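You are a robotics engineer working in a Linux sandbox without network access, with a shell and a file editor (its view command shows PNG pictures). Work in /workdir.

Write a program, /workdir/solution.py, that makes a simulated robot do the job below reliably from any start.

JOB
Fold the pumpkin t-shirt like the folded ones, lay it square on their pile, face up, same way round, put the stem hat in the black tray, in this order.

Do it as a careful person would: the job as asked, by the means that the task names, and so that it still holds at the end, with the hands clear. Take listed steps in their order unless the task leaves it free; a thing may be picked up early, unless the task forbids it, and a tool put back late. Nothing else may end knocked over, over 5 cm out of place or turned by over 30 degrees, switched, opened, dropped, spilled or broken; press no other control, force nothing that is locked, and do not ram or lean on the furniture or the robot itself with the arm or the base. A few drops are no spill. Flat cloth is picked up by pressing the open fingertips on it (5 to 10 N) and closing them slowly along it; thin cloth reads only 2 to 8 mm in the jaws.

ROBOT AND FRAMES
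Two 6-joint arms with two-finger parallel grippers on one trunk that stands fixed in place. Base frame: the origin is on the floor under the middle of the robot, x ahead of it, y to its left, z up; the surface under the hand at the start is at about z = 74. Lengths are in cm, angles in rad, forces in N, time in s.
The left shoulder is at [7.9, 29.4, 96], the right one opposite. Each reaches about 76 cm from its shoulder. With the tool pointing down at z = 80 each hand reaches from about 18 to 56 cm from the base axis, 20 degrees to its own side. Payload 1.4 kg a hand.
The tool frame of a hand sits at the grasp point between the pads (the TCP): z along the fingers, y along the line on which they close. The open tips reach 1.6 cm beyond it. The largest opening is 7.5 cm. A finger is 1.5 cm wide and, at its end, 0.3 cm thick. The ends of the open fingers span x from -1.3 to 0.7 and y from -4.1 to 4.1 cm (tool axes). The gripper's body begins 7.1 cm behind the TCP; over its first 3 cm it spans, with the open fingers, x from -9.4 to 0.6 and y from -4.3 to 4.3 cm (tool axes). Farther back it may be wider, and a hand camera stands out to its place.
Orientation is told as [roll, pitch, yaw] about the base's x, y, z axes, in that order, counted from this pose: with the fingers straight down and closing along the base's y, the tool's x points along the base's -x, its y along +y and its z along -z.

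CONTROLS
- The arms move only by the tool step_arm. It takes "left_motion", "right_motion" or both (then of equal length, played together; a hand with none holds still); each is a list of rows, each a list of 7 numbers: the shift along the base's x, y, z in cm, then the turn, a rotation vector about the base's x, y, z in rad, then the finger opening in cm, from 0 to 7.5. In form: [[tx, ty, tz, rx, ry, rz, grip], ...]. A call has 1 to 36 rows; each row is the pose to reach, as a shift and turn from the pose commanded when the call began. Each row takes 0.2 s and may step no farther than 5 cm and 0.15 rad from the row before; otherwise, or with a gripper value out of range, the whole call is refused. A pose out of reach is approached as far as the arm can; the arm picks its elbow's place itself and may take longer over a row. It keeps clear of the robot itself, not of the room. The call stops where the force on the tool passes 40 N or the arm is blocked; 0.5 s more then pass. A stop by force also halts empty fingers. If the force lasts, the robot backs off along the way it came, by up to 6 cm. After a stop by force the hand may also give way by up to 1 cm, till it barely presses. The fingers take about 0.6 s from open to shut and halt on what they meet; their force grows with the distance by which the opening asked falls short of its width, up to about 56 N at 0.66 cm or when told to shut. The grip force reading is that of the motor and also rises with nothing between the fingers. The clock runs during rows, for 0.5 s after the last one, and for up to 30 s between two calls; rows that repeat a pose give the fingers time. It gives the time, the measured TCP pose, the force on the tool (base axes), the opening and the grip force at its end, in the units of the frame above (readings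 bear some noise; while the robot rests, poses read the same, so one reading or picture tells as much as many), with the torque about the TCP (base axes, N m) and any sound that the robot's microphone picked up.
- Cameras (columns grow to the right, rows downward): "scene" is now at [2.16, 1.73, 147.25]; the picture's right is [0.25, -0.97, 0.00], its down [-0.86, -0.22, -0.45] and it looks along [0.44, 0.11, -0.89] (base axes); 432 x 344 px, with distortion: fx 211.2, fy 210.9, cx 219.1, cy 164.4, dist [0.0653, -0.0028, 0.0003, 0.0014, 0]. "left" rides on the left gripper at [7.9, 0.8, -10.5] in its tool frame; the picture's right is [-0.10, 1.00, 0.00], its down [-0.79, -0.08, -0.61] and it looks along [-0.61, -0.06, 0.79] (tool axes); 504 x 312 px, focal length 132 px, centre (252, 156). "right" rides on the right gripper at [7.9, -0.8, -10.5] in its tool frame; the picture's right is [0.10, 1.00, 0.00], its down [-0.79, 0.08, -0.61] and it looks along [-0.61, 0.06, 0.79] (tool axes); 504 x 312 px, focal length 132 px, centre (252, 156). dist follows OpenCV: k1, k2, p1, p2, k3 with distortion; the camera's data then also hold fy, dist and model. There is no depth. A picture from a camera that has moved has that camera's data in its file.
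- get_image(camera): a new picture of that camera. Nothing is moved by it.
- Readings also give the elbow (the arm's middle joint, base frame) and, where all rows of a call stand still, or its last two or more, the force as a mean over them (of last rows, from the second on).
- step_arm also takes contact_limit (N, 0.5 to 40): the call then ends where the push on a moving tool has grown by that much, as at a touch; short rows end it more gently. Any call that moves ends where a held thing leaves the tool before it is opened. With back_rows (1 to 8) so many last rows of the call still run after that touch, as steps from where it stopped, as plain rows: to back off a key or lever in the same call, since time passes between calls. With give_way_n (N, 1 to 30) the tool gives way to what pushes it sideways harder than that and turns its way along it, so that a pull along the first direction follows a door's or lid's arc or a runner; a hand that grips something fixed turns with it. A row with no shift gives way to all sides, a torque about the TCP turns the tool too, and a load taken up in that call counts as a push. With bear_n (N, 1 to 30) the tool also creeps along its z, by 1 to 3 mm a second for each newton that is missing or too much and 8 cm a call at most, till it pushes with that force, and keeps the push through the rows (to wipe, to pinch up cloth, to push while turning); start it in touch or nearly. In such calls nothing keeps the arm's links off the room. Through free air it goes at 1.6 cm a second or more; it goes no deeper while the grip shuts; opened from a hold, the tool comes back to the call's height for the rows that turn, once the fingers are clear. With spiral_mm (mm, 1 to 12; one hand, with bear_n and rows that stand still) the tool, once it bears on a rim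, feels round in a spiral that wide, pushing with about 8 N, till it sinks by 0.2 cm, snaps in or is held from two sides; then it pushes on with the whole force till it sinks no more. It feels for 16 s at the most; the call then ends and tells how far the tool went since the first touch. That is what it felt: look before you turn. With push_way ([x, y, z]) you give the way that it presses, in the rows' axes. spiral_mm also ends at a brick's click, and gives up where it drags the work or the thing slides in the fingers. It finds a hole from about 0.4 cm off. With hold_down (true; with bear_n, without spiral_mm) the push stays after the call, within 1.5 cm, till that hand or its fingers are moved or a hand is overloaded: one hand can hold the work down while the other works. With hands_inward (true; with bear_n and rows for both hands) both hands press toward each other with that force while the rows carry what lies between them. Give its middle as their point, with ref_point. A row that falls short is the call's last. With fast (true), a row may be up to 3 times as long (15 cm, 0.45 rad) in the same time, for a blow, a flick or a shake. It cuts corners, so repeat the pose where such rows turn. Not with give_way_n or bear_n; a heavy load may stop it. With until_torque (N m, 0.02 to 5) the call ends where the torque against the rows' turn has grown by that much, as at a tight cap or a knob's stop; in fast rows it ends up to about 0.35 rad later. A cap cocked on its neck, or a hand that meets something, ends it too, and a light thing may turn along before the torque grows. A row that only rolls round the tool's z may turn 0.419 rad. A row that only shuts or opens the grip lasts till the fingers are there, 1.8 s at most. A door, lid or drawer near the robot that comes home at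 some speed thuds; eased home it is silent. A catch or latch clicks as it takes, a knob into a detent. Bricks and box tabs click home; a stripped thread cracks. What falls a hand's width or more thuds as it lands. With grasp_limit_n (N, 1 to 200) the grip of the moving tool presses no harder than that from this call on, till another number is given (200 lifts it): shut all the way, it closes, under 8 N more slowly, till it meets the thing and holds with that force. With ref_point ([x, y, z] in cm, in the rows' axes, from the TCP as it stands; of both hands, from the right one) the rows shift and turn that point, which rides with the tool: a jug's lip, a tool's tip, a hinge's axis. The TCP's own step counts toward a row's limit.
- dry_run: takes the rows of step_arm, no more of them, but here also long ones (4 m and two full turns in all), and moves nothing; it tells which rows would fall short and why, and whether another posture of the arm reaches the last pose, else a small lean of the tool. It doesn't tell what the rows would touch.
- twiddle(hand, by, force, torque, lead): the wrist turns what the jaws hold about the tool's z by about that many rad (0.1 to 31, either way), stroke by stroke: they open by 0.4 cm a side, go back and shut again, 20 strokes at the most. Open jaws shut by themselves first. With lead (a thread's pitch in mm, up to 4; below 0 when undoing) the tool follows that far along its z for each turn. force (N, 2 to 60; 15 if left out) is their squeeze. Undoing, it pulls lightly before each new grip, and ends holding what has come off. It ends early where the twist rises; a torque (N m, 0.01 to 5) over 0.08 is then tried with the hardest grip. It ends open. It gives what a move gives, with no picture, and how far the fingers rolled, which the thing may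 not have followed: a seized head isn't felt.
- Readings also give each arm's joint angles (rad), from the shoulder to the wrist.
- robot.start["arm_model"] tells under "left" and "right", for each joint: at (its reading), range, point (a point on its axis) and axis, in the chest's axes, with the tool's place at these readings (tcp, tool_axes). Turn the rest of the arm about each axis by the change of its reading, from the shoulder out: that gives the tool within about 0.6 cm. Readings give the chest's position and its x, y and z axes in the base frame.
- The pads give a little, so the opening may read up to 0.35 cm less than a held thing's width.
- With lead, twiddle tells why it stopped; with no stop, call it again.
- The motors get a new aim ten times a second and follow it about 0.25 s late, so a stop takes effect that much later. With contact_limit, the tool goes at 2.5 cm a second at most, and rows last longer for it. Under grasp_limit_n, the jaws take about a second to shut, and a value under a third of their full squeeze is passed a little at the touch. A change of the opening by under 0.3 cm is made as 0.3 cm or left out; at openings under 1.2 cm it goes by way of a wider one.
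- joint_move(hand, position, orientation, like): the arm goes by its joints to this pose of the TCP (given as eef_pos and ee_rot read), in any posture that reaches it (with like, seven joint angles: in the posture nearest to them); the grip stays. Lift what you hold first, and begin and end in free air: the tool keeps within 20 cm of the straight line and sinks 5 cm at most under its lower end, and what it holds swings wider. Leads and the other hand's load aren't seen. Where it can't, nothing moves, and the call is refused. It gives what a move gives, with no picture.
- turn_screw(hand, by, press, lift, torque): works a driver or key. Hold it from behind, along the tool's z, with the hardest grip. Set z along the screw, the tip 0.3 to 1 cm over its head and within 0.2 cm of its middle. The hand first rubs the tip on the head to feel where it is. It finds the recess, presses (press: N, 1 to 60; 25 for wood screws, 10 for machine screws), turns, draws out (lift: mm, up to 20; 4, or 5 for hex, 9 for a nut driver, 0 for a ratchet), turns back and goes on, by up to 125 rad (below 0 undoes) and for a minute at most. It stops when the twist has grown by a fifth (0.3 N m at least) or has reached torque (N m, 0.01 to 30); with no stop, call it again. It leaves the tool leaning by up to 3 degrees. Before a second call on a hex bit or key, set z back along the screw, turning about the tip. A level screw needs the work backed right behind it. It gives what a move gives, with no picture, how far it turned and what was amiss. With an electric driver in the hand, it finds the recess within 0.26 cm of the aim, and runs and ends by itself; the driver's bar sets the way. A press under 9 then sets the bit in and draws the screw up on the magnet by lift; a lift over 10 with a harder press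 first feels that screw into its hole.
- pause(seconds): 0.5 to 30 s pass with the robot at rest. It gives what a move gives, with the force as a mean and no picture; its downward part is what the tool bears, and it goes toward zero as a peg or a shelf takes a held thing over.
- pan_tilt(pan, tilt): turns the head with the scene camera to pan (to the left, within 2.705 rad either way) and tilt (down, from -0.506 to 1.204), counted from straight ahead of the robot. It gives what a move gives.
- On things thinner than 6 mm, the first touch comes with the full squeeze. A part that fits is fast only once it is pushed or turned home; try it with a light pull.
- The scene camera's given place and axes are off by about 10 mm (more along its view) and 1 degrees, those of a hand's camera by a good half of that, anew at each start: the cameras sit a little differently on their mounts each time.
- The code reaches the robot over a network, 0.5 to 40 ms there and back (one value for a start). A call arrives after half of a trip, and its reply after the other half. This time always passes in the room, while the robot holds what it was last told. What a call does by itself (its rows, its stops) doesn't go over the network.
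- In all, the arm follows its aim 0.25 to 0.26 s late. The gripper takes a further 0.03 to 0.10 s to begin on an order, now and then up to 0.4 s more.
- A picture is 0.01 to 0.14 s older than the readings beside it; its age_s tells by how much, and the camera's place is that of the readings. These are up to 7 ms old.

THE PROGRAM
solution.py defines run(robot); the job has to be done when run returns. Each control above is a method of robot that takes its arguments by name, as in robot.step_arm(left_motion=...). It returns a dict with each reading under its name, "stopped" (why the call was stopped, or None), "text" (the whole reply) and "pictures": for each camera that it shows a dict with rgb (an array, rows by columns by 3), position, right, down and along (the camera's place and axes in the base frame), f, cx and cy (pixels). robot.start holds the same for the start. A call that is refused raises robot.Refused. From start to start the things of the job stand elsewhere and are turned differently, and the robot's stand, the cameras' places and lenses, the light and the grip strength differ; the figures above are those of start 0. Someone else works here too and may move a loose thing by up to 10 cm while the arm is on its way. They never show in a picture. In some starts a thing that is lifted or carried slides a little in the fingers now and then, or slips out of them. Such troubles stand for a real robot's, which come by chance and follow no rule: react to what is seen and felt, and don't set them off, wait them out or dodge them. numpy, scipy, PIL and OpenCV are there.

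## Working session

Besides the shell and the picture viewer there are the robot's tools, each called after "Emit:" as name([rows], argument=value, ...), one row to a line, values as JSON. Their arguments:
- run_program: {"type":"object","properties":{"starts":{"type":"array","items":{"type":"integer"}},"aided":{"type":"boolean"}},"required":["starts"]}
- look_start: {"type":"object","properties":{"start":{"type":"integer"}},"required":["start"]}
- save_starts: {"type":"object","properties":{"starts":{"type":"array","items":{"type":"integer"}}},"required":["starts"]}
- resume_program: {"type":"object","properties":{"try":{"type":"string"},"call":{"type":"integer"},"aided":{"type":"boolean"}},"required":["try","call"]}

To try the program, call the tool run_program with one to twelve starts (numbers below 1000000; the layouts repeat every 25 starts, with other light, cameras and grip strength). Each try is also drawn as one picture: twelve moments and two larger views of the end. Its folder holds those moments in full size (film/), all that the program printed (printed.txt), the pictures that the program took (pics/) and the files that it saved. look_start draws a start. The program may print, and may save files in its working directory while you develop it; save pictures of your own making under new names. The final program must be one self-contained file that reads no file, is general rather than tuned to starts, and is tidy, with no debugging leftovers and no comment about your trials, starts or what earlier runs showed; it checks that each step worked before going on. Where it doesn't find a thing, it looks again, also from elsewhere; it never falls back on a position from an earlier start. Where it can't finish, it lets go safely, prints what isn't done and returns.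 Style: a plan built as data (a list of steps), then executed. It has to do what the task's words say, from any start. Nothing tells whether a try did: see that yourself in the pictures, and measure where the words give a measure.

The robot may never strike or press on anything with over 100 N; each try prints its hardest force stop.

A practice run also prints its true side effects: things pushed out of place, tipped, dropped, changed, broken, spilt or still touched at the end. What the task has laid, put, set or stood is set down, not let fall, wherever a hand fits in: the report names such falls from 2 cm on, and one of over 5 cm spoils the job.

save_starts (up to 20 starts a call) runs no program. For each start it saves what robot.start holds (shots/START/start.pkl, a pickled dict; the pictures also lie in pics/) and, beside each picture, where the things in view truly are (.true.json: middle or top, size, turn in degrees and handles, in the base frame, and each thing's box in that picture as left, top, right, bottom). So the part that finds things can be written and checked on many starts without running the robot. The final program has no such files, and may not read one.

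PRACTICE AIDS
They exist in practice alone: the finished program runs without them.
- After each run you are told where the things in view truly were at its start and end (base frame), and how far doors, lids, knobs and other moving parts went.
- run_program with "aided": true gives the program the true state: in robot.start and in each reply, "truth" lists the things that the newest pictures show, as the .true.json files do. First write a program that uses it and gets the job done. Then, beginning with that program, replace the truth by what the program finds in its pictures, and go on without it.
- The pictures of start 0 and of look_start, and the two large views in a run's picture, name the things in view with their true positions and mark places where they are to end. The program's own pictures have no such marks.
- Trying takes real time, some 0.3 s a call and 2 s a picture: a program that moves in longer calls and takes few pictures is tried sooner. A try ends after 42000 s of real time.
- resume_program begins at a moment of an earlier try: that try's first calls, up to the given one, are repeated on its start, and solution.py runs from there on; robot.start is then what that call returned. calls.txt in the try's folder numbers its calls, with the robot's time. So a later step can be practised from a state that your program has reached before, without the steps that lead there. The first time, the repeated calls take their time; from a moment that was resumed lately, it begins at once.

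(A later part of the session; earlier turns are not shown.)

```bash
cd /workdir/dev; sed -n 1,420p p2.py
```

```text
# ---------------------------------------------------------------- handling cloth

@dataclass
class Pinch:
    """Where and how a hand is to pinch up the edge of a cloth."""
    edge: np.ndarray        # a point of the edge
    inward: np.ndarray      # the way from there into the cloth
    axes: np.ndarray
    outline: np.ndarray     # to know the cloth by in the hand's pictures
    depth: float            # how far inside the edge the inner finger lands
    margin: float = 1.4     # how far outside it the outer finger lands
    thickness: float = 0.3
    rocking: float = 0.0    # degrees a cm of closing, to keep the outer finger down beside a stack
    leader: str = None      # the hand that judges the sideways place from above, if there are two
    push_back: float = None  # where layers lie stacked: how far to take back one that is in the way
    floor: float = TABLE    # the table's height there, as the hand reads it
    shift: np.ndarray = field(default_factory=lambda: np.zeros(3))  # as the hand's camera finds it

    def pose(self, above, opening=None):
        middle = self.edge + self.shift + self.inward * (self.depth - self.margin) / 2
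        return Pose(at_height(middle, self.floor + self.thickness + above), self.axes,
                    opening or min(self.depth + self.margin, 7.5))

    def sight(self, picture, **window):
        shift, fit = match(picture, self.outline + self.shift, self.edge + self.shift,
                           (self.floor, self.floor + self.thickness), **window)
        if fit < 0.5:
            raise Trouble("the cloth is not where it was seen")
        return shift

    def left_behind(self, picture):
        spot = self.edge + self.shift + 0.7 * self.inward
        return TopView(picture, self.floor + 0.2, spot, 0.8, 0.1).orange().mean() > 0.5


def closing(start, inward, rocking):
    """Rows that sweep the outer finger in while the inner one stays where it is."""
    count = np.ceil(start.grip / 0.8)
    sweeps = start.grip * np.clip(np.arange(count + 4) / count, 0, 1)
    return [Pose(start.tip + inward * (sweep + 0.3 * (sweep == start.grip)) / 2,
                 leaned(start.axes, -inward, rocking * sweep), start.grip - sweep) for sweep in sweeps]


def sight_from_above(job, pinches, **window):
    shifts = {hand: pinch.sight(job.eyes.from_hand(hand), **window) for hand, pinch in pinches.items()}
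    for hand, pinch in pinches.items():
        led = shifts.get(pinch.leader or hand, np.zeros(3))
        pinch.shift = pinch.shift + led + pinch.inward * ((shifts[hand] - led) @ pinch.inward)


def land_on_edges(job, pinches, force):
    """Set the open fingers down astride the edges, and again where the cameras show them off."""
    arms = job.arms
    arms.settle({hand: [pinch.pose(3, 5.5)] for hand, pinch in pinches.items()}, step=4)
    sight_from_above(job, pinches)
    arms.settle({hand: [pinch.pose(2.5), pinch.pose(1.1)] for hand, pinch in pinches.items()})
    off = list(pinches)
    for tries_left in (2, 1, 0):
        arms.press(off, force)
        for hand in off:
            pinch = pinches[hand]
            pinch.floor = arms.pose(hand).finger_tips()[:, 2].min()
            pinch.shift = pinch.shift + pinch.sight(job.eyes.from_hand(hand))
        aims = arms.apart({hand: pinch.pose(0).tip + arms.lag(hand) for hand, pinch in pinches.items()})
        misses = {}
        for hand, aim in aims.items():
            short, aside = Frame(arms.aim[hand].tip, heading(pinches[hand].inward)).local(aim)
            if not (-0.6 < short < 0.35 and abs(aside) < 0.4 * len(pinches) + 0.3):
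                misses[hand] = (aim - arms.aim[hand].tip) * LEVEL
        if not (misses and tries_left):
            return
        clear = {hand: (SAG - arms.lag(hand)[2] + 1.5) * UP for hand in misses}
        arms.nudge({hand: [clear[hand], clear[hand] + miss, clear[hand] + miss - 0.7 * UP]
                    for hand, miss in misses.items()})
        off = list(misses)


def missed_layers(job, pinches):
    """Raise the pinched edges for a look under them. Gives the hands that left the lowest layer lying."""
    raised = {hand: 1.7 * UP + 1.5 * pinch.inward for hand, pinch in pinches.items()}
    job.arms.nudge({hand: [shift] * 2 for hand, shift in raised.items()})
    missed = [hand for hand, pinch in pinches.items() if pinch.left_behind(job.eyes.from_hand(hand))]
    job.arms.nudge({hand: [(hand in missed) * pinch.push_back * pinch.inward - raised[hand]]
                    for hand, pinch in pinches.items()})
    return missed


def pinch_up(job, pinches, force):
    """Pinch up edges of the cloth. Gives the pose in which each hand shut."""
    arms, shut = job.arms, {}
    for hand, pinch in pinches.items():
        pinch.floor = table_reading(hand, pinch.edge)
    arms.come({hand: pinch.pose(8, 5.5) for hand, pinch in pinches.items()})
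    sight_from_above(job, pinches, size=7, search=5.5)
    for _ in range(4):
        land_on_edges(job, pinches, force)
        arms.bear({hand: closing(arms.aim[hand], pinch.inward, pinch.rocking)
                   for hand, pinch in pinches.items()}, force)
        shut.update({hand: arms.pose(hand) for hand in pinches})
        arms.lift({hand: UP + 0.3 * pinch.inward for hand, pinch in pinches.items()})
        stacked = {hand: pinch for hand, pinch in pinches.items()
                   if arms.holds(hand) and pinch.push_back is not None}
        missed = missed_layers(job, stacked) if stacked else []
        pinches = {hand: pinch for hand, pinch in pinches.items() if hand in missed or not arms.holds(hand)}
        if not pinches:
            return shut
        arms.move({hand: [Pose(grip=5.5)] * 3 for hand in pinches})
        for hand, pinch in pinches.items():
            pinch.depth += 0.2
            pinch.axes = leaned(pinch.axes, -pinch.inward, 3 if hand in missed else -2)
    raise Trouble("the fingers do not get hold of the cloth")


def release(arms, hands, onward, way):
    """Open a little along a way of (on, up, opening, lean back), so that the edge falls flat."""
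    paths = {}
    for hand in hands:
        tip, axes, _ = arms.aim[hand]
        path = [Pose(tip + on * onward + up * UP, leaned(axes, -onward, back), grip) for on, up, grip, back in way]
        paths[hand] = path + [Pose(path[-1].tip - 4 * path[-1].axes[:, 2])]
    arms.move(paths, step=1.5)


def dropping(stroke):
    return [(0.3, 0, 1.5, 0), (0.8, 0, 2.5, 0), (stroke, 0.5, 2.5, 0), (stroke, 2, 2.5, 0)]


def wiping(stroke):
    return [(0.4, 0, 1.7, 0), (1.1, -0.2, 3.2, 1), (1.7, -0.3, WIPE_GRIP, 3), (2.9, -0.6, WIPE_GRIP, 8),
            (stroke + 0.9, -0.6, WIPE_GRIP, 18), (stroke + 1.4, 2, WIPE_GRIP, 18)]


def check_hold(arms, hands):
    if not all(arms.holds(hand) for hand in hands):
        raise Trouble("the cloth slipped out of the fingers")


def swing(arms, hand, end, axes, height, bow=np.zeros((5, 3))):
    """Carry a pinched edge over in an arc, bowed sideways by the given offsets."""
    start, way = arms.pose(hand), []
    for share in np.linspace(0, 1, 15)[1:]:
        tip = (start.tip + (end - start.tip) * (1 - np.cos(np.pi * share)) / 2
               + UP * (height * np.sin(np.pi * share) + arms.lag(hand)[2])
               + [np.interp(share, (0, 0.3, 0.55, 0.8, 1), offsets) for offsets in bow.T])
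        way.append(Pose(tip, blend(arms.aim[hand].axes, axes, min(1, 2 * share))))
    arms.move({hand: way + way[-1:]}, step=2.6, turn=0.13)
    check_hold(arms, [hand])


class Pair:
    """Both hands side by side, each at its own distance from the axis of a frame on the table.

    The arms read a place differently, so each has its own copy of the frame. The arm nearer to its
    shoulder is the stiffer and truer one: it leads sideways, and the other keeps a held edge taut.
    """

    def __init__(self, job, frames, aside, gap, thickness=0.0):
        self.arms, self.eyes = job.arms, job.eyes
        self.frames, self.aside, self.gap = frames, aside, gap
        self.thickness = thickness      # of the thinner of the two holds, as the jaws shut on it

    @property
    def leader(self):
        return nearer_hand(self.frames["left"].origin)

    @property
    def frame(self):
        return self.frames[self.leader]

    def shift(self, by):
        self.frames = {hand: frame.shifted(by) for hand, frame in self.frames.items()}

    def carry(self, way, step=2.5):
        """Go along a way of (u, height, pitch)."""
        paths, across = {hand: [] for hand in SIDES}, self.frame.v
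        for u, z, pitch in way:
            tips = {hand: self.frames[hand].at(u, self.aside[hand], z) + self.arms.lag(hand) for hand in SIDES}
            for hand, side in SIDES.items():
                tip = tips[hand] + (table_reading(hand, tips[hand]) - TABLE) * UP
                if hand != self.leader:
                    tip = tip + across * ((tips[self.leader] - tip) @ across + side * self.gap)
                paths[hand].append(Pose(tip, paired(hand, tip, self.frame.deg, pitch)))
        self.arms.move(paths, step=step, turn=0.13)

    def sight(self, outline, corner, thickness, **window):
        """Move the frames to where the hand cameras find an outline, each by the corner on its side."""
        shifts = {}
        for hand, side in SIDES.items():
            frame = self.frames[hand]
            spot = frame.at(corner[0], side * corner[1])
            floor = table_reading(hand, spot)
            shift, fit = match(self.eyes.from_hand(hand), frame.polygon(outline), spot,
                               (floor, floor + thickness), **window)
            if fit > 0.5:
                shifts[hand] = shift
        for hand in SIDES:
            shift = shifts.get(hand, next(iter(shifts.values()), np.zeros(3)))
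            self.frames[hand] = self.frames[hand].shifted(shift)

    def let_fall(self, way, sense=1):
        release(self.arms, SIDES, sense * self.frame.u, way)
        self.arms.nudge({hand: [6 * side * self.frame.v + 3 * UP - 3 * self.frame.u]
                         for hand, side in SIDES.items()})


def take_edge(job, frame, outline, spot, force, tilt, **settings):
    """Pinch up an edge that runs across a frame, at a spot (u, v) and at its mirror image."""
    leader = nearer_hand(frame.origin)
    edges = {hand: frame.at(spot[0], side * spot[1]) for hand, side in SIDES.items()}
    pinches = {hand: Pinch(edge, frame.u, paired(hand, edge, frame.deg, -tilt), frame.polygon(outline),
                           leader=leader, **settings) for hand, edge in edges.items()}
    for hand, side in SIDES.items():
        if hand != leader:
            pinches[hand].shift = -side * SPREAD * frame.v
    shut = pinch_up(job, pinches, force)
    frames = {hand: frame.shifted(pinch.shift) for hand, pinch in pinches.items()}
    aside = {hand: frames[hand].local(shut[hand].tip)[1] for hand in SIDES}
    return Pair(job, frames, aside, distance(shut["left"].tip, shut["right"].tip) + STRETCH,
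                min(pose.grip for pose in shut.values()))


def drag(arms, starts, ways, force, catch_ups=0):
    """Press the open fingers on the cloth and take it along ways of (shift, tool axes)."""
    arms.come({hand: start.raised(6) for hand, start in starts.items()})
    arms.settle({hand: [start.raised(1.4)] for hand, start in starts.items()})
    arms.press(list(starts), force)
    goals = {hand: arms.pose(hand).tip + way[-1][0] for hand, way in ways.items()}
    pressing = {"step": 0.8, "turn": 0.13, "bear_n": force, "push_way": [0, 0, -1]}
    arms.move({hand: [Pose(arms.aim[hand].tip + shift, axes) for shift, axes in way + way[-1:]]
               for hand, way in ways.items()}, **pressing)
    for _ in range(catch_ups):
        behind = {hand: [(goal - arms.pose(hand).tip) * LEVEL] * 2 for hand, goal in goals.items()}
        if np.linalg.norm(list(behind.values()), axis=-1).max() > 0.4:
            arms.nudge(behind, **pressing)
    arms.lift(dict.fromkeys(starts, 3 * UP))
    arms.nudge({hand: [UP - 4 * arms.aim[hand].axes[:, 2]] for hand in starts})


def slide(arms, frames, height, shift, by, force):
    """Shift and turn folded cloth with a hand on either side, ahead of its middle so as to pull it."""
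    starts, ways, aside = {}, {}, PAIR_GAP / 2 + 0.3
    for hand, side in SIDES.items():
        frame = frames[hand]
        first, last = Frame(frame.origin, frame.deg - by / 2), Frame(frame.origin + shift, frame.deg + by / 2)
        ahead = np.clip(1.5 * shift @ frame.u, -2.5, 2.5)
        tip, end = first.at(ahead, side * aside, height), last.at(ahead, side * (aside + 0.2), height)
        starts[hand] = Pose(tip, paired(hand, tip, first.deg), 2)
        ways[hand] = [(end - tip, paired(hand, end, last.deg))]
    drag(arms, starts, ways, force, catch_ups=3)


def crosswise(hand, tip, yaw):
    """Tool axes that close across a heading, leaning back to reach, or forward to clear the plate."""
    forward = (PLATE_EDGE + 10.5 - tip[0]) * 4.5
    if forward > 0:
        return leaned(upright(yaw), direction(yaw), min(forward, 33))
    return least_lean(hand, tip, yaw, -direction(yaw))


# ---------------------------------------------------------------- the steps

HALF_WIDTH = 9.0                            # of the folded shirt
SLEEVE_GRIP, SLEEVE_ARC, SLEEVE_DROP = (29.6, 22.5), 6.6, {1: 2.8, -1: 3.8}
SLEEVE_BOW = (0, -3, -2, 2, 1.5)            # toward the hem first, so that its corner goes over too
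SLEEVE_TRAVEL = {("left", 1): (-1.0, 19.8), ("left", -1): (-0.4, 20.3), ("right", -1): (-1.5, 19.8)}
SLEEVE_DEPTH, SLEEVE_TILT, WIPE_GRIP = 2.3, 3, 4.2
EASY_REACH = {"left": 53.5, "right": 62.5}  # to the right sleeve's tip, and to where that tip is to go
SPREAD = 1.5                                # how much farther apart hands side by side are than they read
STRETCH = 3.0                               # how much farther apart they aim than they hold an edge
HEM_CLEAR = 25.3                            # the least x at which hands side by side can work
HEM_APEX, HEM_SHORT, HEM_DROP = (20.5, 19.5), 5.7, 2.4
TURN = 190
SHOULDER_GRIP, GRIP_DEPTHS = (0.3, 5.8), (7.2, 8.5, 8.5)
ALL_LAYERS = 0.58                           # the least that shoulders and hem together read in the jaws
LAY_START, LAY_ASIDE, LAY_DROP = -12.3, -0.9, 6.5
FACE_PLACE = (-0.5, 0.6)                    # of the print, beyond the pile's, when their edges match best


class Job:
    """The robot, and what its scene camera has shown so far."""

    def __init__(self, robot):
        self.arms = Arms(robot)
        self.eyes = Eyes(robot, self.arms)
        self.attempts = 0           # at the present step
        self.bias = np.zeros(3)     # from where the scene camera sees a thing to where the hands find it
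        self.shirt = None           # frame of the shirt, at the middle of its hem
        self.cloth = None           # the patch that it covers
        self.scale = 1.0            # from widths in the scene camera's pictures to true ones
        self.turned = False
        self.pile = None            # the patch of the pile
        self.pile_frames = None     # where each hand finds the pile
        self.pair = None            # the hands, while they hold the folded shirt
        self.gathered = None        # how much of its length they have gathered up
        self.laid = None            # frame of the shirt on the pile
        self.tray = self.hat = None

    def see_shirt(self):
        """Find the shirt again, whichever of its sides are folded in by now."""
        def finder(picture):
            patch = nearest(cloth_patches(picture, 0.5), self.shirt.at(20, 0))
            if patch is None or patch.area < 450:
                return None
            frame, share = max((fit_outline(picture, patch, shirt_outline(folded), self.shirt)
                                for folded in ((), (1,), (1, -1))), key=lambda fit: fit[1])
            return (frame, patch) if share > 0.4 else None

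        self.shirt, self.cloth = self.eyes.find("shirt", finder)

    def hem_width(self):
        """The shirt's width near its hem, which shows past an arm that holds a sleeve."""
        patch = nearest(cloth_patches(self.eyes.picture("scene"), 0.5), self.shirt.at(12, 0))
        return self.scale * width_near_hem(self.shirt, patch) if patch else 0

    def see_packet(self):
        def finder(picture):
            patches = [patch for patch in cloth_patches(picture, 1.3)
                       if distance(patch.centre, self.pile.centre) > 12]
            patch = nearest(patches, self.cloth.centre)
            return patch and patch.boxed(20)

        self.cloth = self.eyes.find("shirt", finder)

    def outermost(self, side, first=-5, last=45):
        """The point (u, v) of the shirt's edge that lies farthest to one side, in a stretch of u."""
        u, v = self.shirt.local(self.cloth.outline)
        index = np.argmax(np.where((first < u) & (u < last), side * v, -99))
        return u[index], v[index]


def survey(job):
    job.shirt, job.cloth = job.eyes.find("shirt", find_spread_shirt)
    job.scale = 2 * HEM_CORNER[1] / width_near_hem(job.shirt, job.cloth)
    job.pile = job.eyes.find("pile", lambda picture: find_pile(picture, job.cloth.centre))


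def calibrate(job):
    """Over the bright shirt the dark finger tips show where each hand's camera sits."""
    spots = {hand: job.shirt.at(11, 9 * side, 7) for hand, side in SIDES.items()}
    job.arms.come({hand: Pose(tip, least_lean(hand, tip, 0), 5.5) for hand, tip in spots.items()})
    for hand in SIDES:
        error = mount_error(job.eyes.picture(hand), job.arms.pose(hand))
        if error is not None:
            job.eyes.mount[hand] = error


def side_is_in(job, side):
    job.see_shirt()
    return side * job.outermost(side, first=14)[1] < HALF_WIDTH + 4.5


def overreach(job):
    """By how much the fold of the right side lies beyond each hand's easy reach."""
    (u, v), shirt = SLEEVE_GRIP, job.shirt.shifted(job.bias)
    spots = {"left": shirt.at(u, -v), "right": shirt.at(u, 0)}
    return {hand: reach(hand, spot) - EASY_REACH[hand] for hand, spot in spots.items()}


def pull(job, spot, by):
    """Press on the shirt at a spot (u, v) and draw it along its length."""
    shirt = job.shirt.shifted(job.bias)
    tip, shift = shirt.at(*spot, 0.6), by * shirt.u
    axes = crosswise("left", tip + shift, shirt.deg)
    drag(job.arms, {"left": Pose(tip, axes, 4.5)}, {"left": [(shift, axes)]}, 6)
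    job.shirt = job.shirt.shifted(shift)
    job.see_shirt()


def draw_nearer(job):
    room = job.eyes.find("mat", partial(room_before_hem, shirt=job.shirt))
    if min(overreach(job).values()) > 0.5 and room > 1.2:
        pull(job, (5, -1), -room - 0.4)


def fold_side(job, side):
    """Take the sleeve by its tip over to the middle; the whole side follows it."""
    if side * job.outermost(side)[1] < SLEEVE_TIP[1] - 3:
        return tuck(job, side, job.outermost(side, first=14))
    (u, v), shirt = SLEEVE_GRIP, job.shirt.shifted(job.bias)
    edge, hand = shirt.at(u, side * v), "left" if side > 0 else min(SIDES, key=overreach(job).get)
    axes = crosswise(hand, edge, shirt.deg)
    pinch = Pinch(edge, -side * shirt.v, leaned(axes, side * shirt.v, SLEEVE_TILT),
                  shirt.polygon(shirt_outline()), SLEEVE_DEPTH)
    shut = pinch_up(job, {hand: pinch}, 5)[hand]
    if side > 0:
        job.bias = job.bias + pinch.shift
    onward, across = SLEEVE_TRAVEL[hand, side]
    end = shut.tip + onward * shirt.u + across * pinch.inward
    end[2] = table_reading(hand, end) + SLEEVE_DROP[side]
    farthest = end + max(SLEEVE_BOW) * shirt.u
    if not reaches(hand, farthest, axes):
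        axes = least_lean(hand, farthest, shirt.deg, spare=2.5)
    swing(job.arms, hand, end, axes, SLEEVE_ARC, np.outer(SLEEVE_BOW, shirt.u))
    for most in (2.6, 1.5, 1):
        excess = job.hem_width() - HALF_WIDTH - (HEM_CORNER[1] if side > 0 else HALF_WIDTH)
        if excess < 0.4:
            break
        job.arms.nudge({hand: [min(excess, most) * (0.6 * shirt.u + 0.8 * pinch.inward)] * 2}, step=0.8)
    release(job.arms, [hand], pinch.inward, dropping(SLEEVE_DEPTH + 1.2))


def hem_is_clear(job):
    return (job.shirt.origin + job.bias)[0] > HEM_CLEAR - 1.2


def pull_out(job):
    pull(job, (35.3, 0), HEM_CLEAR + 0.5 - (job.shirt.origin + job.bias)[0])


def stray_corners(job):
    """The hem's corners that stand out beyond the straight line of their side's fold."""
    strays = []
    for side in (1, -1):
        line = np.polyfit(*np.array([job.outermost(side, u - 1, u + 1) for u in range(17, 35, 2)]).T, 1)
        u, v = job.outermost(side, last=12)
        if side * (v - np.polyval(line, u)) > 2.2 or side * v > HALF_WIDTH + 3:
            strays.append((side, (u, v)))
    return strays
```

```bash
cd /workdir/dev; sed -n 420,712p p2.py; cat debug.py
```

```text
    return strays


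def tuck(job, side, point):
    """Turn in a point that sticks out on one side."""
    shirt, (u, v) = job.shirt.shifted(job.bias), point
    edge, across = shirt.at(max(u, 1.5), v), -side * shirt.v
    hand = nearer_hand(shirt.at(u, v / 2))
    pinch = Pinch(edge, across, crosswise(hand, edge, shirt.deg), job.cloth.outline + job.bias, 2.3)
    shut = pinch_up(job, {hand: pinch}, 5)[hand]
    if u < 12:
        end, height = shirt.at(1.5, side * 5.3) + pinch.shift, 5
    else:
        excess = side * v - HALF_WIDTH
        end, height = shut.tip + (2 * excess - 4.5) * across, 0.6 * excess
    end[2] = table_reading(hand, end) + 2
    swing(job.arms, hand, end, crosswise(hand, end, shirt.deg), height)
    release(job.arms, [hand], across, dropping(2))


def tuck_corner(job):
    tuck(job, *stray_corners(job)[0])
    job.see_shirt()


def fold_across(job):
    """Lift the hem till the shirt slides within reach, then lay it just short of the collar."""
    shirt = job.shirt.shifted(job.bias)
    left, right = (job.outermost(side, last=3)[1] for side in (1, -1))
    hem, half = shirt.shifted(shirt.v * (left + right) / 2), (left - right) / 2 + 0.2
    pair = take_edge(job, hem, [(0, half), (20, half), (20, -half), (0, -half)], (0, half - 2.4), 6,
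                     tilt=9, depth=2.4, thickness=0.7, push_back=0)
    job.bias = job.bias + pair.frame.origin - hem.origin
    pair.shift(shirt.origin - hem.origin)
    back = HEM_APEX[0] - pair.frame.origin[0]
    pair.carry([(2.5, 6, 0), (1.5, 11, -5), (back, HEM_APEX[1], -10)])
    check_hold(job.arms, SIDES)
    pair.shift(pair.frame.u * (back + 44.5 - HEM_APEX[1] - NAPE[0]))
    end = NAPE[0] - HEM_SHORT
    for stop, search in (((end - 10, 13, -5), 5.0), ((end - 3.5, 5.2, 0), 3.0)):
        pair.carry([stop])
        pair.sight(shirt_outline((1, -1)), (38.5, 7.5), 0.6, size=search + 1, search=search)
    pair.carry([(end - 1.5, HEM_DROP + 0.8, 0)] + [(end, HEM_DROP, 0)] * 2, 2)
    pair.let_fall(dropping(2))


def is_packet(job):
    job.see_packet()
    return job.cloth.length < 26


def is_turned(job):
    """The end with the sloping shoulders, which is the less filled one, faces the robot."""
    u, _ = job.cloth.frame.local(job.cloth.points)
    return job.turned and np.sum(u < u.min() + 2) < 1.2 * np.sum(u > u.max() - 2)


def turn_packet(job):
    """Press on the packet's middle and turn it on the table; it stays a little behind the hand."""
    packet = job.cloth.frame.shifted(job.bias)
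    by = -TURN - packet.deg
    yaw = heading(packet.origin - SHOULDER["left"]) - by / 2
    shift = vec(41, job.pile.centre[1] + job.bias[1] + 31.5, TABLE) - packet.origin
    way = [(shift * share, upright(yaw + by * share)) for share in (0.25, 0.5, 0.75, 1)]
    drag(job.arms, {"left": Pose(packet.at(0, 0, 2), upright(yaw), 7.4)}, {"left": way}, 10)
    job.turned = True
    job.arms.move({"left": [Pose(job.arms.aim["left"].tip + 3 * UP, upright(yaw + by / 2))]})
    job.see_packet()


def is_straight(job):
    return abs(job.cloth.frame.deg) < 10 + 4 * job.attempts


def straighten_packet(job):
    frame = Frame(job.cloth.frame.origin + job.bias, 0)
    slide(job.arms, dict.fromkeys(SIDES, frame), 2, np.zeros(3), -1.1 * job.cloth.frame.deg, 5)
    job.see_packet()


def measure_pile(job):
    """Find the pile's far corners with the hands where they will end up laying the shirt."""
    job.pile = job.eyes.find("pile", lambda picture: find_pile(picture, job.pile.centre))
    frame = job.pile.frame.shifted(job.bias + job.pile.frame.u)
    pair = Pair(job, dict.fromkeys(SIDES, frame), {hand: 6.5 * side for hand, side in SIDES.items()}, 12)
    spots = {hand: frame.at(2, 8 * side, 12) for hand, side in SIDES.items()}
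    job.arms.come({hand: Pose(tip, paired(hand, tip, frame.deg), 4) for hand, tip in spots.items()})
    for _ in range(2):
        pair.carry([(4.5, LAY_DROP + 0.7, 8)], 4)
        pair.sight(PILE_OUTLINE, (8.5, 7.5), PILE_HEIGHT - 0.5)
    job.pile_frames = pair.frames
    job.arms.rise(SIDES, 88)


def take_packet(job):
    """Gather the shoulders, which stick out from under the hem, into one grip with the hem."""
    packet, length = job.cloth.frame.shifted(job.bias), job.cloth.length
    outline = [(NECK_POINT[0] - u, v) for u, v in shirt_outline((1, -1))]
    job.gathered = depth = GRIP_DEPTHS[job.attempts] + np.clip(0.5 * (length - 21), -0.3, 0.4)
    margin = min(0.3, 7.5 - depth)
    job.pair = take_edge(job, packet.shifted(-packet.u * (length / 2 + 0.5)), outline, SHOULDER_GRIP, 6,
                         tilt=24 - 2.5 * (depth + margin), rocking=2.5, depth=depth, margin=margin,
                         push_back=1.5)
    if job.pair.thickness < ALL_LAYERS and not job.attempts:
        job.pair.let_fall(dropping(depth - 1), sense=-1)
        raise Trouble("the hem is not in the grip")
    job.pair.carry([(depth + 1, 5, 0)])
    check_hold(job.arms, SIDES)


def lay_on_pile(job):
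    """Let the packet hang from its open end, and lay it over away from the robot."""
    pair = job.pair
    pair.carry([(job.gathered + on, up, pitch) for on, up, pitch in ((2.5, 11, 0), (4, 16, 0), (5, 20, -5), (5, 22, -5))])
    start = max(LAY_START, PLATE_EDGE + 2.3 - job.pile_frames["right"].origin[0])
    aside, run = LAY_ASIDE - 0.3 * (start - LAY_START), job.cloth.length - job.gathered + 1.1
    pair.frames = {hand: frame.shifted(aside * frame.v) for hand, frame in job.pile_frames.items()}
    pair.carry([(start + 5, 22, -5), (start, 21, -3)])
    check_hold(job.arms, SIDES)
    for curve in ([(0, 0.7, 3), (0.15, 0.62, 3), (0.45, 0.48, 3), (0.77, 0.22, 5)],
                  [(0.95, 0.05, 8), (1, 0, 8), (1, 0, 8)]):
        pair.carry([(start + on * run, LAY_DROP + up * run, pitch) for on, up, pitch in curve], 2)
    pair.let_fall(wiping(job.gathered + 0.4))


def is_square(job):
    """The shirt's print lies over the place where that of the pile showed."""
    def finder(picture):
        stack = nearest(cloth_patches(picture, LAID_HEIGHT), job.pile.centre)
        if stack and stack.shows_face:
            frame, likeness = match_face(job.pile, stack)
            return (frame, stack.boxed(0)) if likeness > 0.7 else None

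    face, stack = job.eyes.find("shirt's face", finder)
    if stack.fill < 0.92 and stack.width > 22:
        raise Trouble("a part of the shirt hangs off the pile")
    job.laid = face.shifted(face.origin - face.at(*FACE_PLACE))
    pile, slack = job.pile.frame, 1 + 0.3 * job.attempts
    return distance(job.laid.origin, pile.origin) < 1.2 * slack and abs(job.laid.deg - pile.deg) < 6.5 * slack


def square_up(job):
    shift, by = job.pile.frame.origin - job.laid.origin, job.pile.frame.deg - job.laid.deg
    frames = {hand: frame.shifted(-shift) for hand, frame in job.pile_frames.items()}
    slide(job.arms, frames, LAID_HEIGHT, 1.05 * shift, 0.85 * by, 4)


def stem_grip(job, hand, place, leans=range(20, 50, 2)):
    """The tool's axes and lean for holding the hat at a place, with its camera clear of the pile."""
    straight = heading(place - SHOULDER[hand])
    for swerve in sorted(range(-60, 61, 10), key=abs):
        for lean in leans:
            axes = leaned(upright(straight + swerve), -direction(straight + swerve), lean)
            tip = on_stem(place, axes).tip
            camera = tip + axes @ CAMERA_CORNER
            beside = np.abs(job.pile_frames[hand].local(camera)).max() > HALF_WIDTH + 6
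            if reaches(hand, tip, axes) and (beside or camera[2] > place[2] + LAID_HEIGHT + 1.3):
                return axes, lean
    return None, None


def on_stem(place, axes, grip=None, onward=0.0):
    beyond, height = STEM_GRIP
    return Pose(place + (beyond + onward) * unit(axes[:, 2] * LEVEL) + height * UP, axes, grip)


def hover_over_hat(job, hand):
    """Close in on the hat by the hand's camera, following it if it has been moved."""
    hat = job.hat + job.bias
    axes, lean = stem_grip(job, hand, hat)
    job.arms.come({hand: on_stem(hat, axes, 7).raised(12)})
    for height in (12, 4.5, 4.5, 4.5, 4.5):
        job.arms.settle({hand: [on_stem(hat, axes).raised(height)] * 2})
        seen = find_hat(job.eyes.from_hand(hand), hat, close=True)
        if seen is None:
            raise Trouble("the hat is not where it was seen")
        moved, hat = distance(seen, hat), seen
        if height < 12 and moved < 0.8:
            break
        if moved > 2.5:
            axes, lean = stem_grip(job, hand, hat)
            if axes is None:
                raise Trouble(f"the hat is out of the {hand} hand's reach")
    return hat, axes, lean


def take_hat(job, hand, hat, axes):
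    """Take the hat by its stem. Gives how much higher than planned the fingers hold it."""
    arms = job.arms
    arms.settle({hand: [on_stem(hat, axes, 5.5).raised(1.5)]})
    for onward in (0, 0.6, -0.6):
        grip = on_stem(hat, axes, 5.5, onward)
        arms.arrive(hand, grip)
        arms.move({hand: [Pose(grip=0)]}, grasp_limit_n=15)
        higher = arms.pose(hand).tip[2] - grip.tip[2]
        arms.nudge({hand: [HAT_CARRY * UP]}, step=1.5)
        if arms.holds(hand, 0.5):
            return higher
        arms.move({hand: [Pose(grip=5.5)] * 3})
    raise Trouble("the fingers missed the hat")


def move_hat(job):
    """Set the hat in the tray or, with the left hand, down where the right one reaches it."""
    arms = job.arms
    hand = next((hand for hand in ("right", "left") if stem_grip(job, hand, job.hat + job.bias)[1]), None)
    if hand is None:
        raise Trouble("the hat is out of reach")
    hat, axes, lean = hover_over_hat(job, hand)
    place, floor = (job.tray.origin + job.bias, TRAY_FLOOR) if hand == "right" else (HANDOVER, 0)
    place = at_height(place, hat[2] + table_reading(hand, place) - table_reading(hand, hat))
    end_axes, _ = stem_grip(job, hand, place, [lean])
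    if end_axes is None:
        raise Trouble("the tray is out of reach")
    down = floor + take_hat(job, hand, hat, axes)
    for within in (12, 3):
        arms.settle({hand: [on_stem(place, end_axes).raised(down + HAT_CARRY)]}, step=2, turn=0.1)
        tray = hand == "right" and find_tray(job.eyes.from_hand(hand), place, within)
        if tray:
            place = at_height(tray.origin, place[2])
    if not arms.holds(hand, 0.5):
        raise Trouble("the hat slipped out of the fingers")
    arms.settle({hand: [on_stem(place, end_axes).raised(down + 2)]}, step=2)
    arms.settle({hand: [on_stem(place, end_axes).raised(down - 0.2)] * 2}, step=0.7)
    arms.move({hand: [Pose(grip=5)] * 3}, grasp_limit_n=200)
    arms.nudge({hand: [4 * UP, 13 * UP]})


def hat_is_in_tray(job):
    job.tray = job.eyes.find("tray", find_tray)
    job.hat = job.eyes.find("hat", lambda picture: find_hat(picture, job.tray.origin))
    return np.abs(job.tray.local(job.hat)).max() < 2.8


# ---------------------------------------------------------------- the plan

Step = namedtuple("Step", "name act done tries", defaults=(None, 2))

PLAN = [
    Step("find the shirt and the pile", survey),
    Step("check the hand cameras", calibrate),
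    Step("fold the left side in", partial(fold_side, side=1), partial(side_is_in, side=1), 3),
    Step("draw the right sleeve within easy reach", draw_nearer),
    Step("fold the right side in", partial(fold_side, side=-1), partial(side_is_in, side=-1), 3),
    Step("pull the hem clear of the robot", pull_out, hem_is_clear, 3),
    Step("turn the hem corners in", tuck_corner, lambda job: not stray_corners(job), 3),
    Step("fold the hem up to the collar", fold_across, is_packet),
    Step("turn the folded shirt round", turn_packet, is_turned),
    Step("set it straight", straighten_packet, is_straight, 3),
    Step("measure the pile", measure_pile),
    Step("take the folded shirt by its open end", take_packet, tries=len(GRIP_DEPTHS)),
    Step("lay it on the pile", lay_on_pile, tries=1),
    Step("set it square on the pile", square_up, is_square, 3),
    Step("put the hat in the tray", move_hat, hat_is_in_tray, 6),
]


def let_go(arms):
    """Set down whatever the hands hold, open them and raise them."""
    holding = [hand for hand in SIDES if arms.holds(hand)]
    if holding:
        arms.move({hand: [Pose(at_height(arms.aim[hand].tip, TABLE + 2))] for hand in holding},
                  contact_limit=10)
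        arms.move({hand: [Pose(grip=5)] * 3 for hand in holding}, grasp_limit_n=200)
    arms.rise(SIDES, 88)


def carry_out(job, step):
    """Act till the step's check finds it done; a step without one checks itself as it goes."""
    for attempts in range(step.tries + 1):
        job.attempts = attempts
        try:
            if step.done and step.done(job):
                return True
            if attempts < step.tries:
                step.act(job)
                if not step.done:
                    return True
        except (Trouble, job.arms.robot.Refused) as trouble:
            print(f"Trouble in '{step.name}': {trouble}")
            with suppress(Trouble, job.arms.robot.Refused):
                let_go(job.arms)
    return False


def run(robot):
    job = Job(robot)
    for index, step in enumerate(PLAN):
        if not carry_out(job, step):
            print("Not done:", "; ".join(step.name for step in PLAN[index:]))
            break
    with suppress(Trouble, robot.Refused):
        job.arms.park()


# ================= development only =================
import os, re, pickle, glob
_m = re.search(r'(\d+)_start(\d+)', os.getcwd())
RUN, START = (int(_m[1]), int(_m[2])) if _m else (0, int(os.environ.get('START', 0)))
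_LOG = open('log.txt', 'w')
np.set_printoptions(precision=2, suppress=True, linewidth=200)
def log(*a): print(*a, file=_LOG, flush=True)
class D: step = 0; calls = 0; count = {}; resume = None; stop = 99; tag = ''; truth = []
def _caller():
    import sys
    f = sys._getframe(2); names = []
    while f:
        if f.f_code.co_name not in ('move', 'play', 'bear', 'call', 'settle', 'nudge', '<dictcomp>', '<listcomp>', '<genexpr>', 'picture', 'from_hand'): names.append(f.f_code.co_name)
        f = f.f_back
    return names[0]
class Proxy:
    def __init__(s, robot): s._r = robot; s.start = robot.start; s.Refused = robot.Refused; s.last = robot.start
    def __getattr__(s, name):
        def call(**kw):
            D.calls += 1
            r = getattr(s._r, name)(**kw)
            if name == 'step_arm':
                s.last = r; out = f"{D.calls} [{r['time_s']:.0f}] {_caller()}"
                for h in SIDES:
                    if h + '_motion' in kw:
                        R = Rotation.from_euler('xyz', r[h + '_ee_rot']).as_matrix() @ POINTING_DOWN
                        out += f" {h[0]}{np.round(r[h + '_eef_pos'] + R @ TIP, 1)}{np.degrees(r[h + '_ee_rot']).round().astype(int)} F{np.round(r[h + '_force']).astype(int)} o{r[h + '_opening']}/{r[h + '_finger_force']:.0f}"
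                log(re.sub(r'\[ +', '[', re.sub(' +', ' ', out)), ('STOP ' + str(r['stopped'])[:100]) if r['stopped'] else '')
                for line in r['text'].split('\n'):
                    if not re.match(r'(time_s|left_|right_|chest|head|stopped|stops so|(left|right) joints allow)', line): log('  !!', line[:160])
            if name == 'get_image':
                cam = kw['camera']; key = f"{D.step}{cam[0]}"; D.count[key] = D.count.get(key, -1) + 1
                data = (r['pictures'][cam], {k: v for k, v in r.items() if k != 'pictures'}, {k: v for k, v in s.last.items() if k != 'pictures'})
                for n in [f"{key}{D.count[key]}"] + [f"S{D.step}"] * (cam == 'scene'): pickle.dump(data, open(f'p_{n}.pkl', 'wb'))
                D.truth = r.get('truth') or []
                T = [t for t in D.truth if t['name'] == ('stem hat' if D.step == len(PLAN) - 1 else 'pumpkin t-shirt')]
                log(f"{D.calls} pic {key}{D.count[key]}", *(([T[0]['own_corners'], T[0]['neck'], T[0]['top_z']] if 'neck' in T[0] else [T[0]['centre'], T[0]['tilt']]) if T else []))
            return r
        return call
def _logged(name, show):
    f = globals()[name]
    def g(*a, **k):
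        r = f(*a, **k); log('  >', name, show(r, a)); return r
    globals()[name] = g
_logged('match', lambda r, a: f"{r[0][:2]} q{r[1]:.2f} at {(a[2] + r[0])[:2]}")
_logged('mount_error', lambda r, a: r); _logged('find_hat', lambda r, a: r); _logged('take_edge', lambda r, a: np.array([r.gap, *r.aside.values()])); _logged('find_tray', lambda r, a: r and r.origin[:2])
def _plain(v):
    if isinstance(v, (Frame, Patch)): return ('@', type(v).__name__, _plain(vars(v)))
    if isinstance(v, Pose): return ('@', 'Pose', v._asdict())
    return {k: _plain(x) for k, x in v.items()} if isinstance(v, dict) else v
def _rich(v):
    if isinstance(v, tuple) and v and isinstance(v[0], str) and v[0] == '@':
        if v[1] == 'Pose': return Pose(**v[2])
        o = object.__new__(globals()[v[1]]); vars(o).update(_rich(v[2])); return o
    return {k: _rich(x) for k, x in v.items()} if isinstance(v, dict) else v
def peek(job, *cams):
    for c in cams: job.eyes.picture(c)
_carry_out = carry_out
def carry_out(job, step):
    D.step = PLAN.index(step)
    if D.step > D.stop: return True
    if D.resume:
        if D.step < D.resume[1]: return True
        st = _rich(pickle.load(open(f'/workdir/runs/{D.resume[0]:03d}_start{START}/state{D.resume[-1]}.pkl', 'rb'))); D.resume = None
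        job.arms.aim = st.pop('aim'); job.eyes.mount = st.pop('mount'); job.eyes.gains = st.pop('gains'); job.eyes.head = st.pop('head'); D.calls = st.pop('calls'); vars(job).update(st)
    st = {k: v for k, v in vars(job).items() if k not in ('arms', 'eyes', 'pair')}
    pickle.dump(_plain(dict(st, aim=job.arms.aim, mount=job.eyes.mount, gains=job.eyes.gains, head=job.eyes.head, calls=D.calls)), open(f'state{D.step}.pkl', 'wb'))
    log(f"== {D.step} {step.name} (call {D.calls}) bias {job.bias[:2]}")
    ok = _carry_out(job, step)
    if D.step == 13: log('  > square:', ok); ok = True
    c = job.cloth
    if c is not None: log('  > after:', ok, 'shirt', job.shirt.origin[:2], round(job.shirt.deg, 1), *(('box', c.frame.origin[:2], c.frame.deg, np.array([c.length, c.width, c.fill])) if c.frame else ('out', np.array(job.outermost(1)), np.array(job.outermost(-1)))))
    return ok
_print = print
def print(*a, **k):
    if 'file' not in k: log('  PRINT', *a)
    _print(*a, **k)
_run = run
def run(robot):
    _run(Proxy(robot))
    if D.stop < 99: robot.pan_tilt(pan=2.6, tilt=-.4)
_release = release
def release(arms, hands, *a):
    for h in list(hands)[:1]: arms.robot.get_image(camera=h)
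    _release(arms, hands, *a)
    for h in list(hands)[:1]: arms.robot.get_image(camera=h)
_check_hold = check_hold
def check_hold(arms, hands):
    for h in hands if len(hands) > 1 else (): arms.robot.get_image(camera=h)
    _check_hold(arms, hands)
_logged('missed_layers', lambda r, a: r)
_logged('match_face', lambda r, a: f"shift {np.array(a[0].frame.local(r[0].origin))} turn {r[0].deg - a[0].frame.deg} q{r[1]:.2f}")
_hem_width = Job.hem_width
def hem_width(self):
    w = _hem_width(self); log(f'  > hem_width {w:.2f}'); return w
Job.hem_width = hem_width
_logged('overreach', lambda r, a: np.array(list(r.values()))); _logged('room_before_hem', lambda r, a: r)
```

```bash
cd /workdir; ls; ls tries 2>/dev/null | tail -5
```

```text
run 31 started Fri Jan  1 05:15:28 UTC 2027
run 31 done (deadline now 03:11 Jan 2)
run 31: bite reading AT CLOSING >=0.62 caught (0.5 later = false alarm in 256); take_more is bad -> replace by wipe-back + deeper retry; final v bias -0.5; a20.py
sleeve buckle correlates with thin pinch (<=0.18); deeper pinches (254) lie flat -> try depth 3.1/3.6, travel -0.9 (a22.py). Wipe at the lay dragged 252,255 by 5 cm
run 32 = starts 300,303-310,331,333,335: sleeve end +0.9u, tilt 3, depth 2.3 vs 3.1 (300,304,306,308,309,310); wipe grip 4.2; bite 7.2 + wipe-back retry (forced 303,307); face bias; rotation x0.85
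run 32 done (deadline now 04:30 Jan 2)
dev
pics
runs
shots
solution.py
start0
v
```

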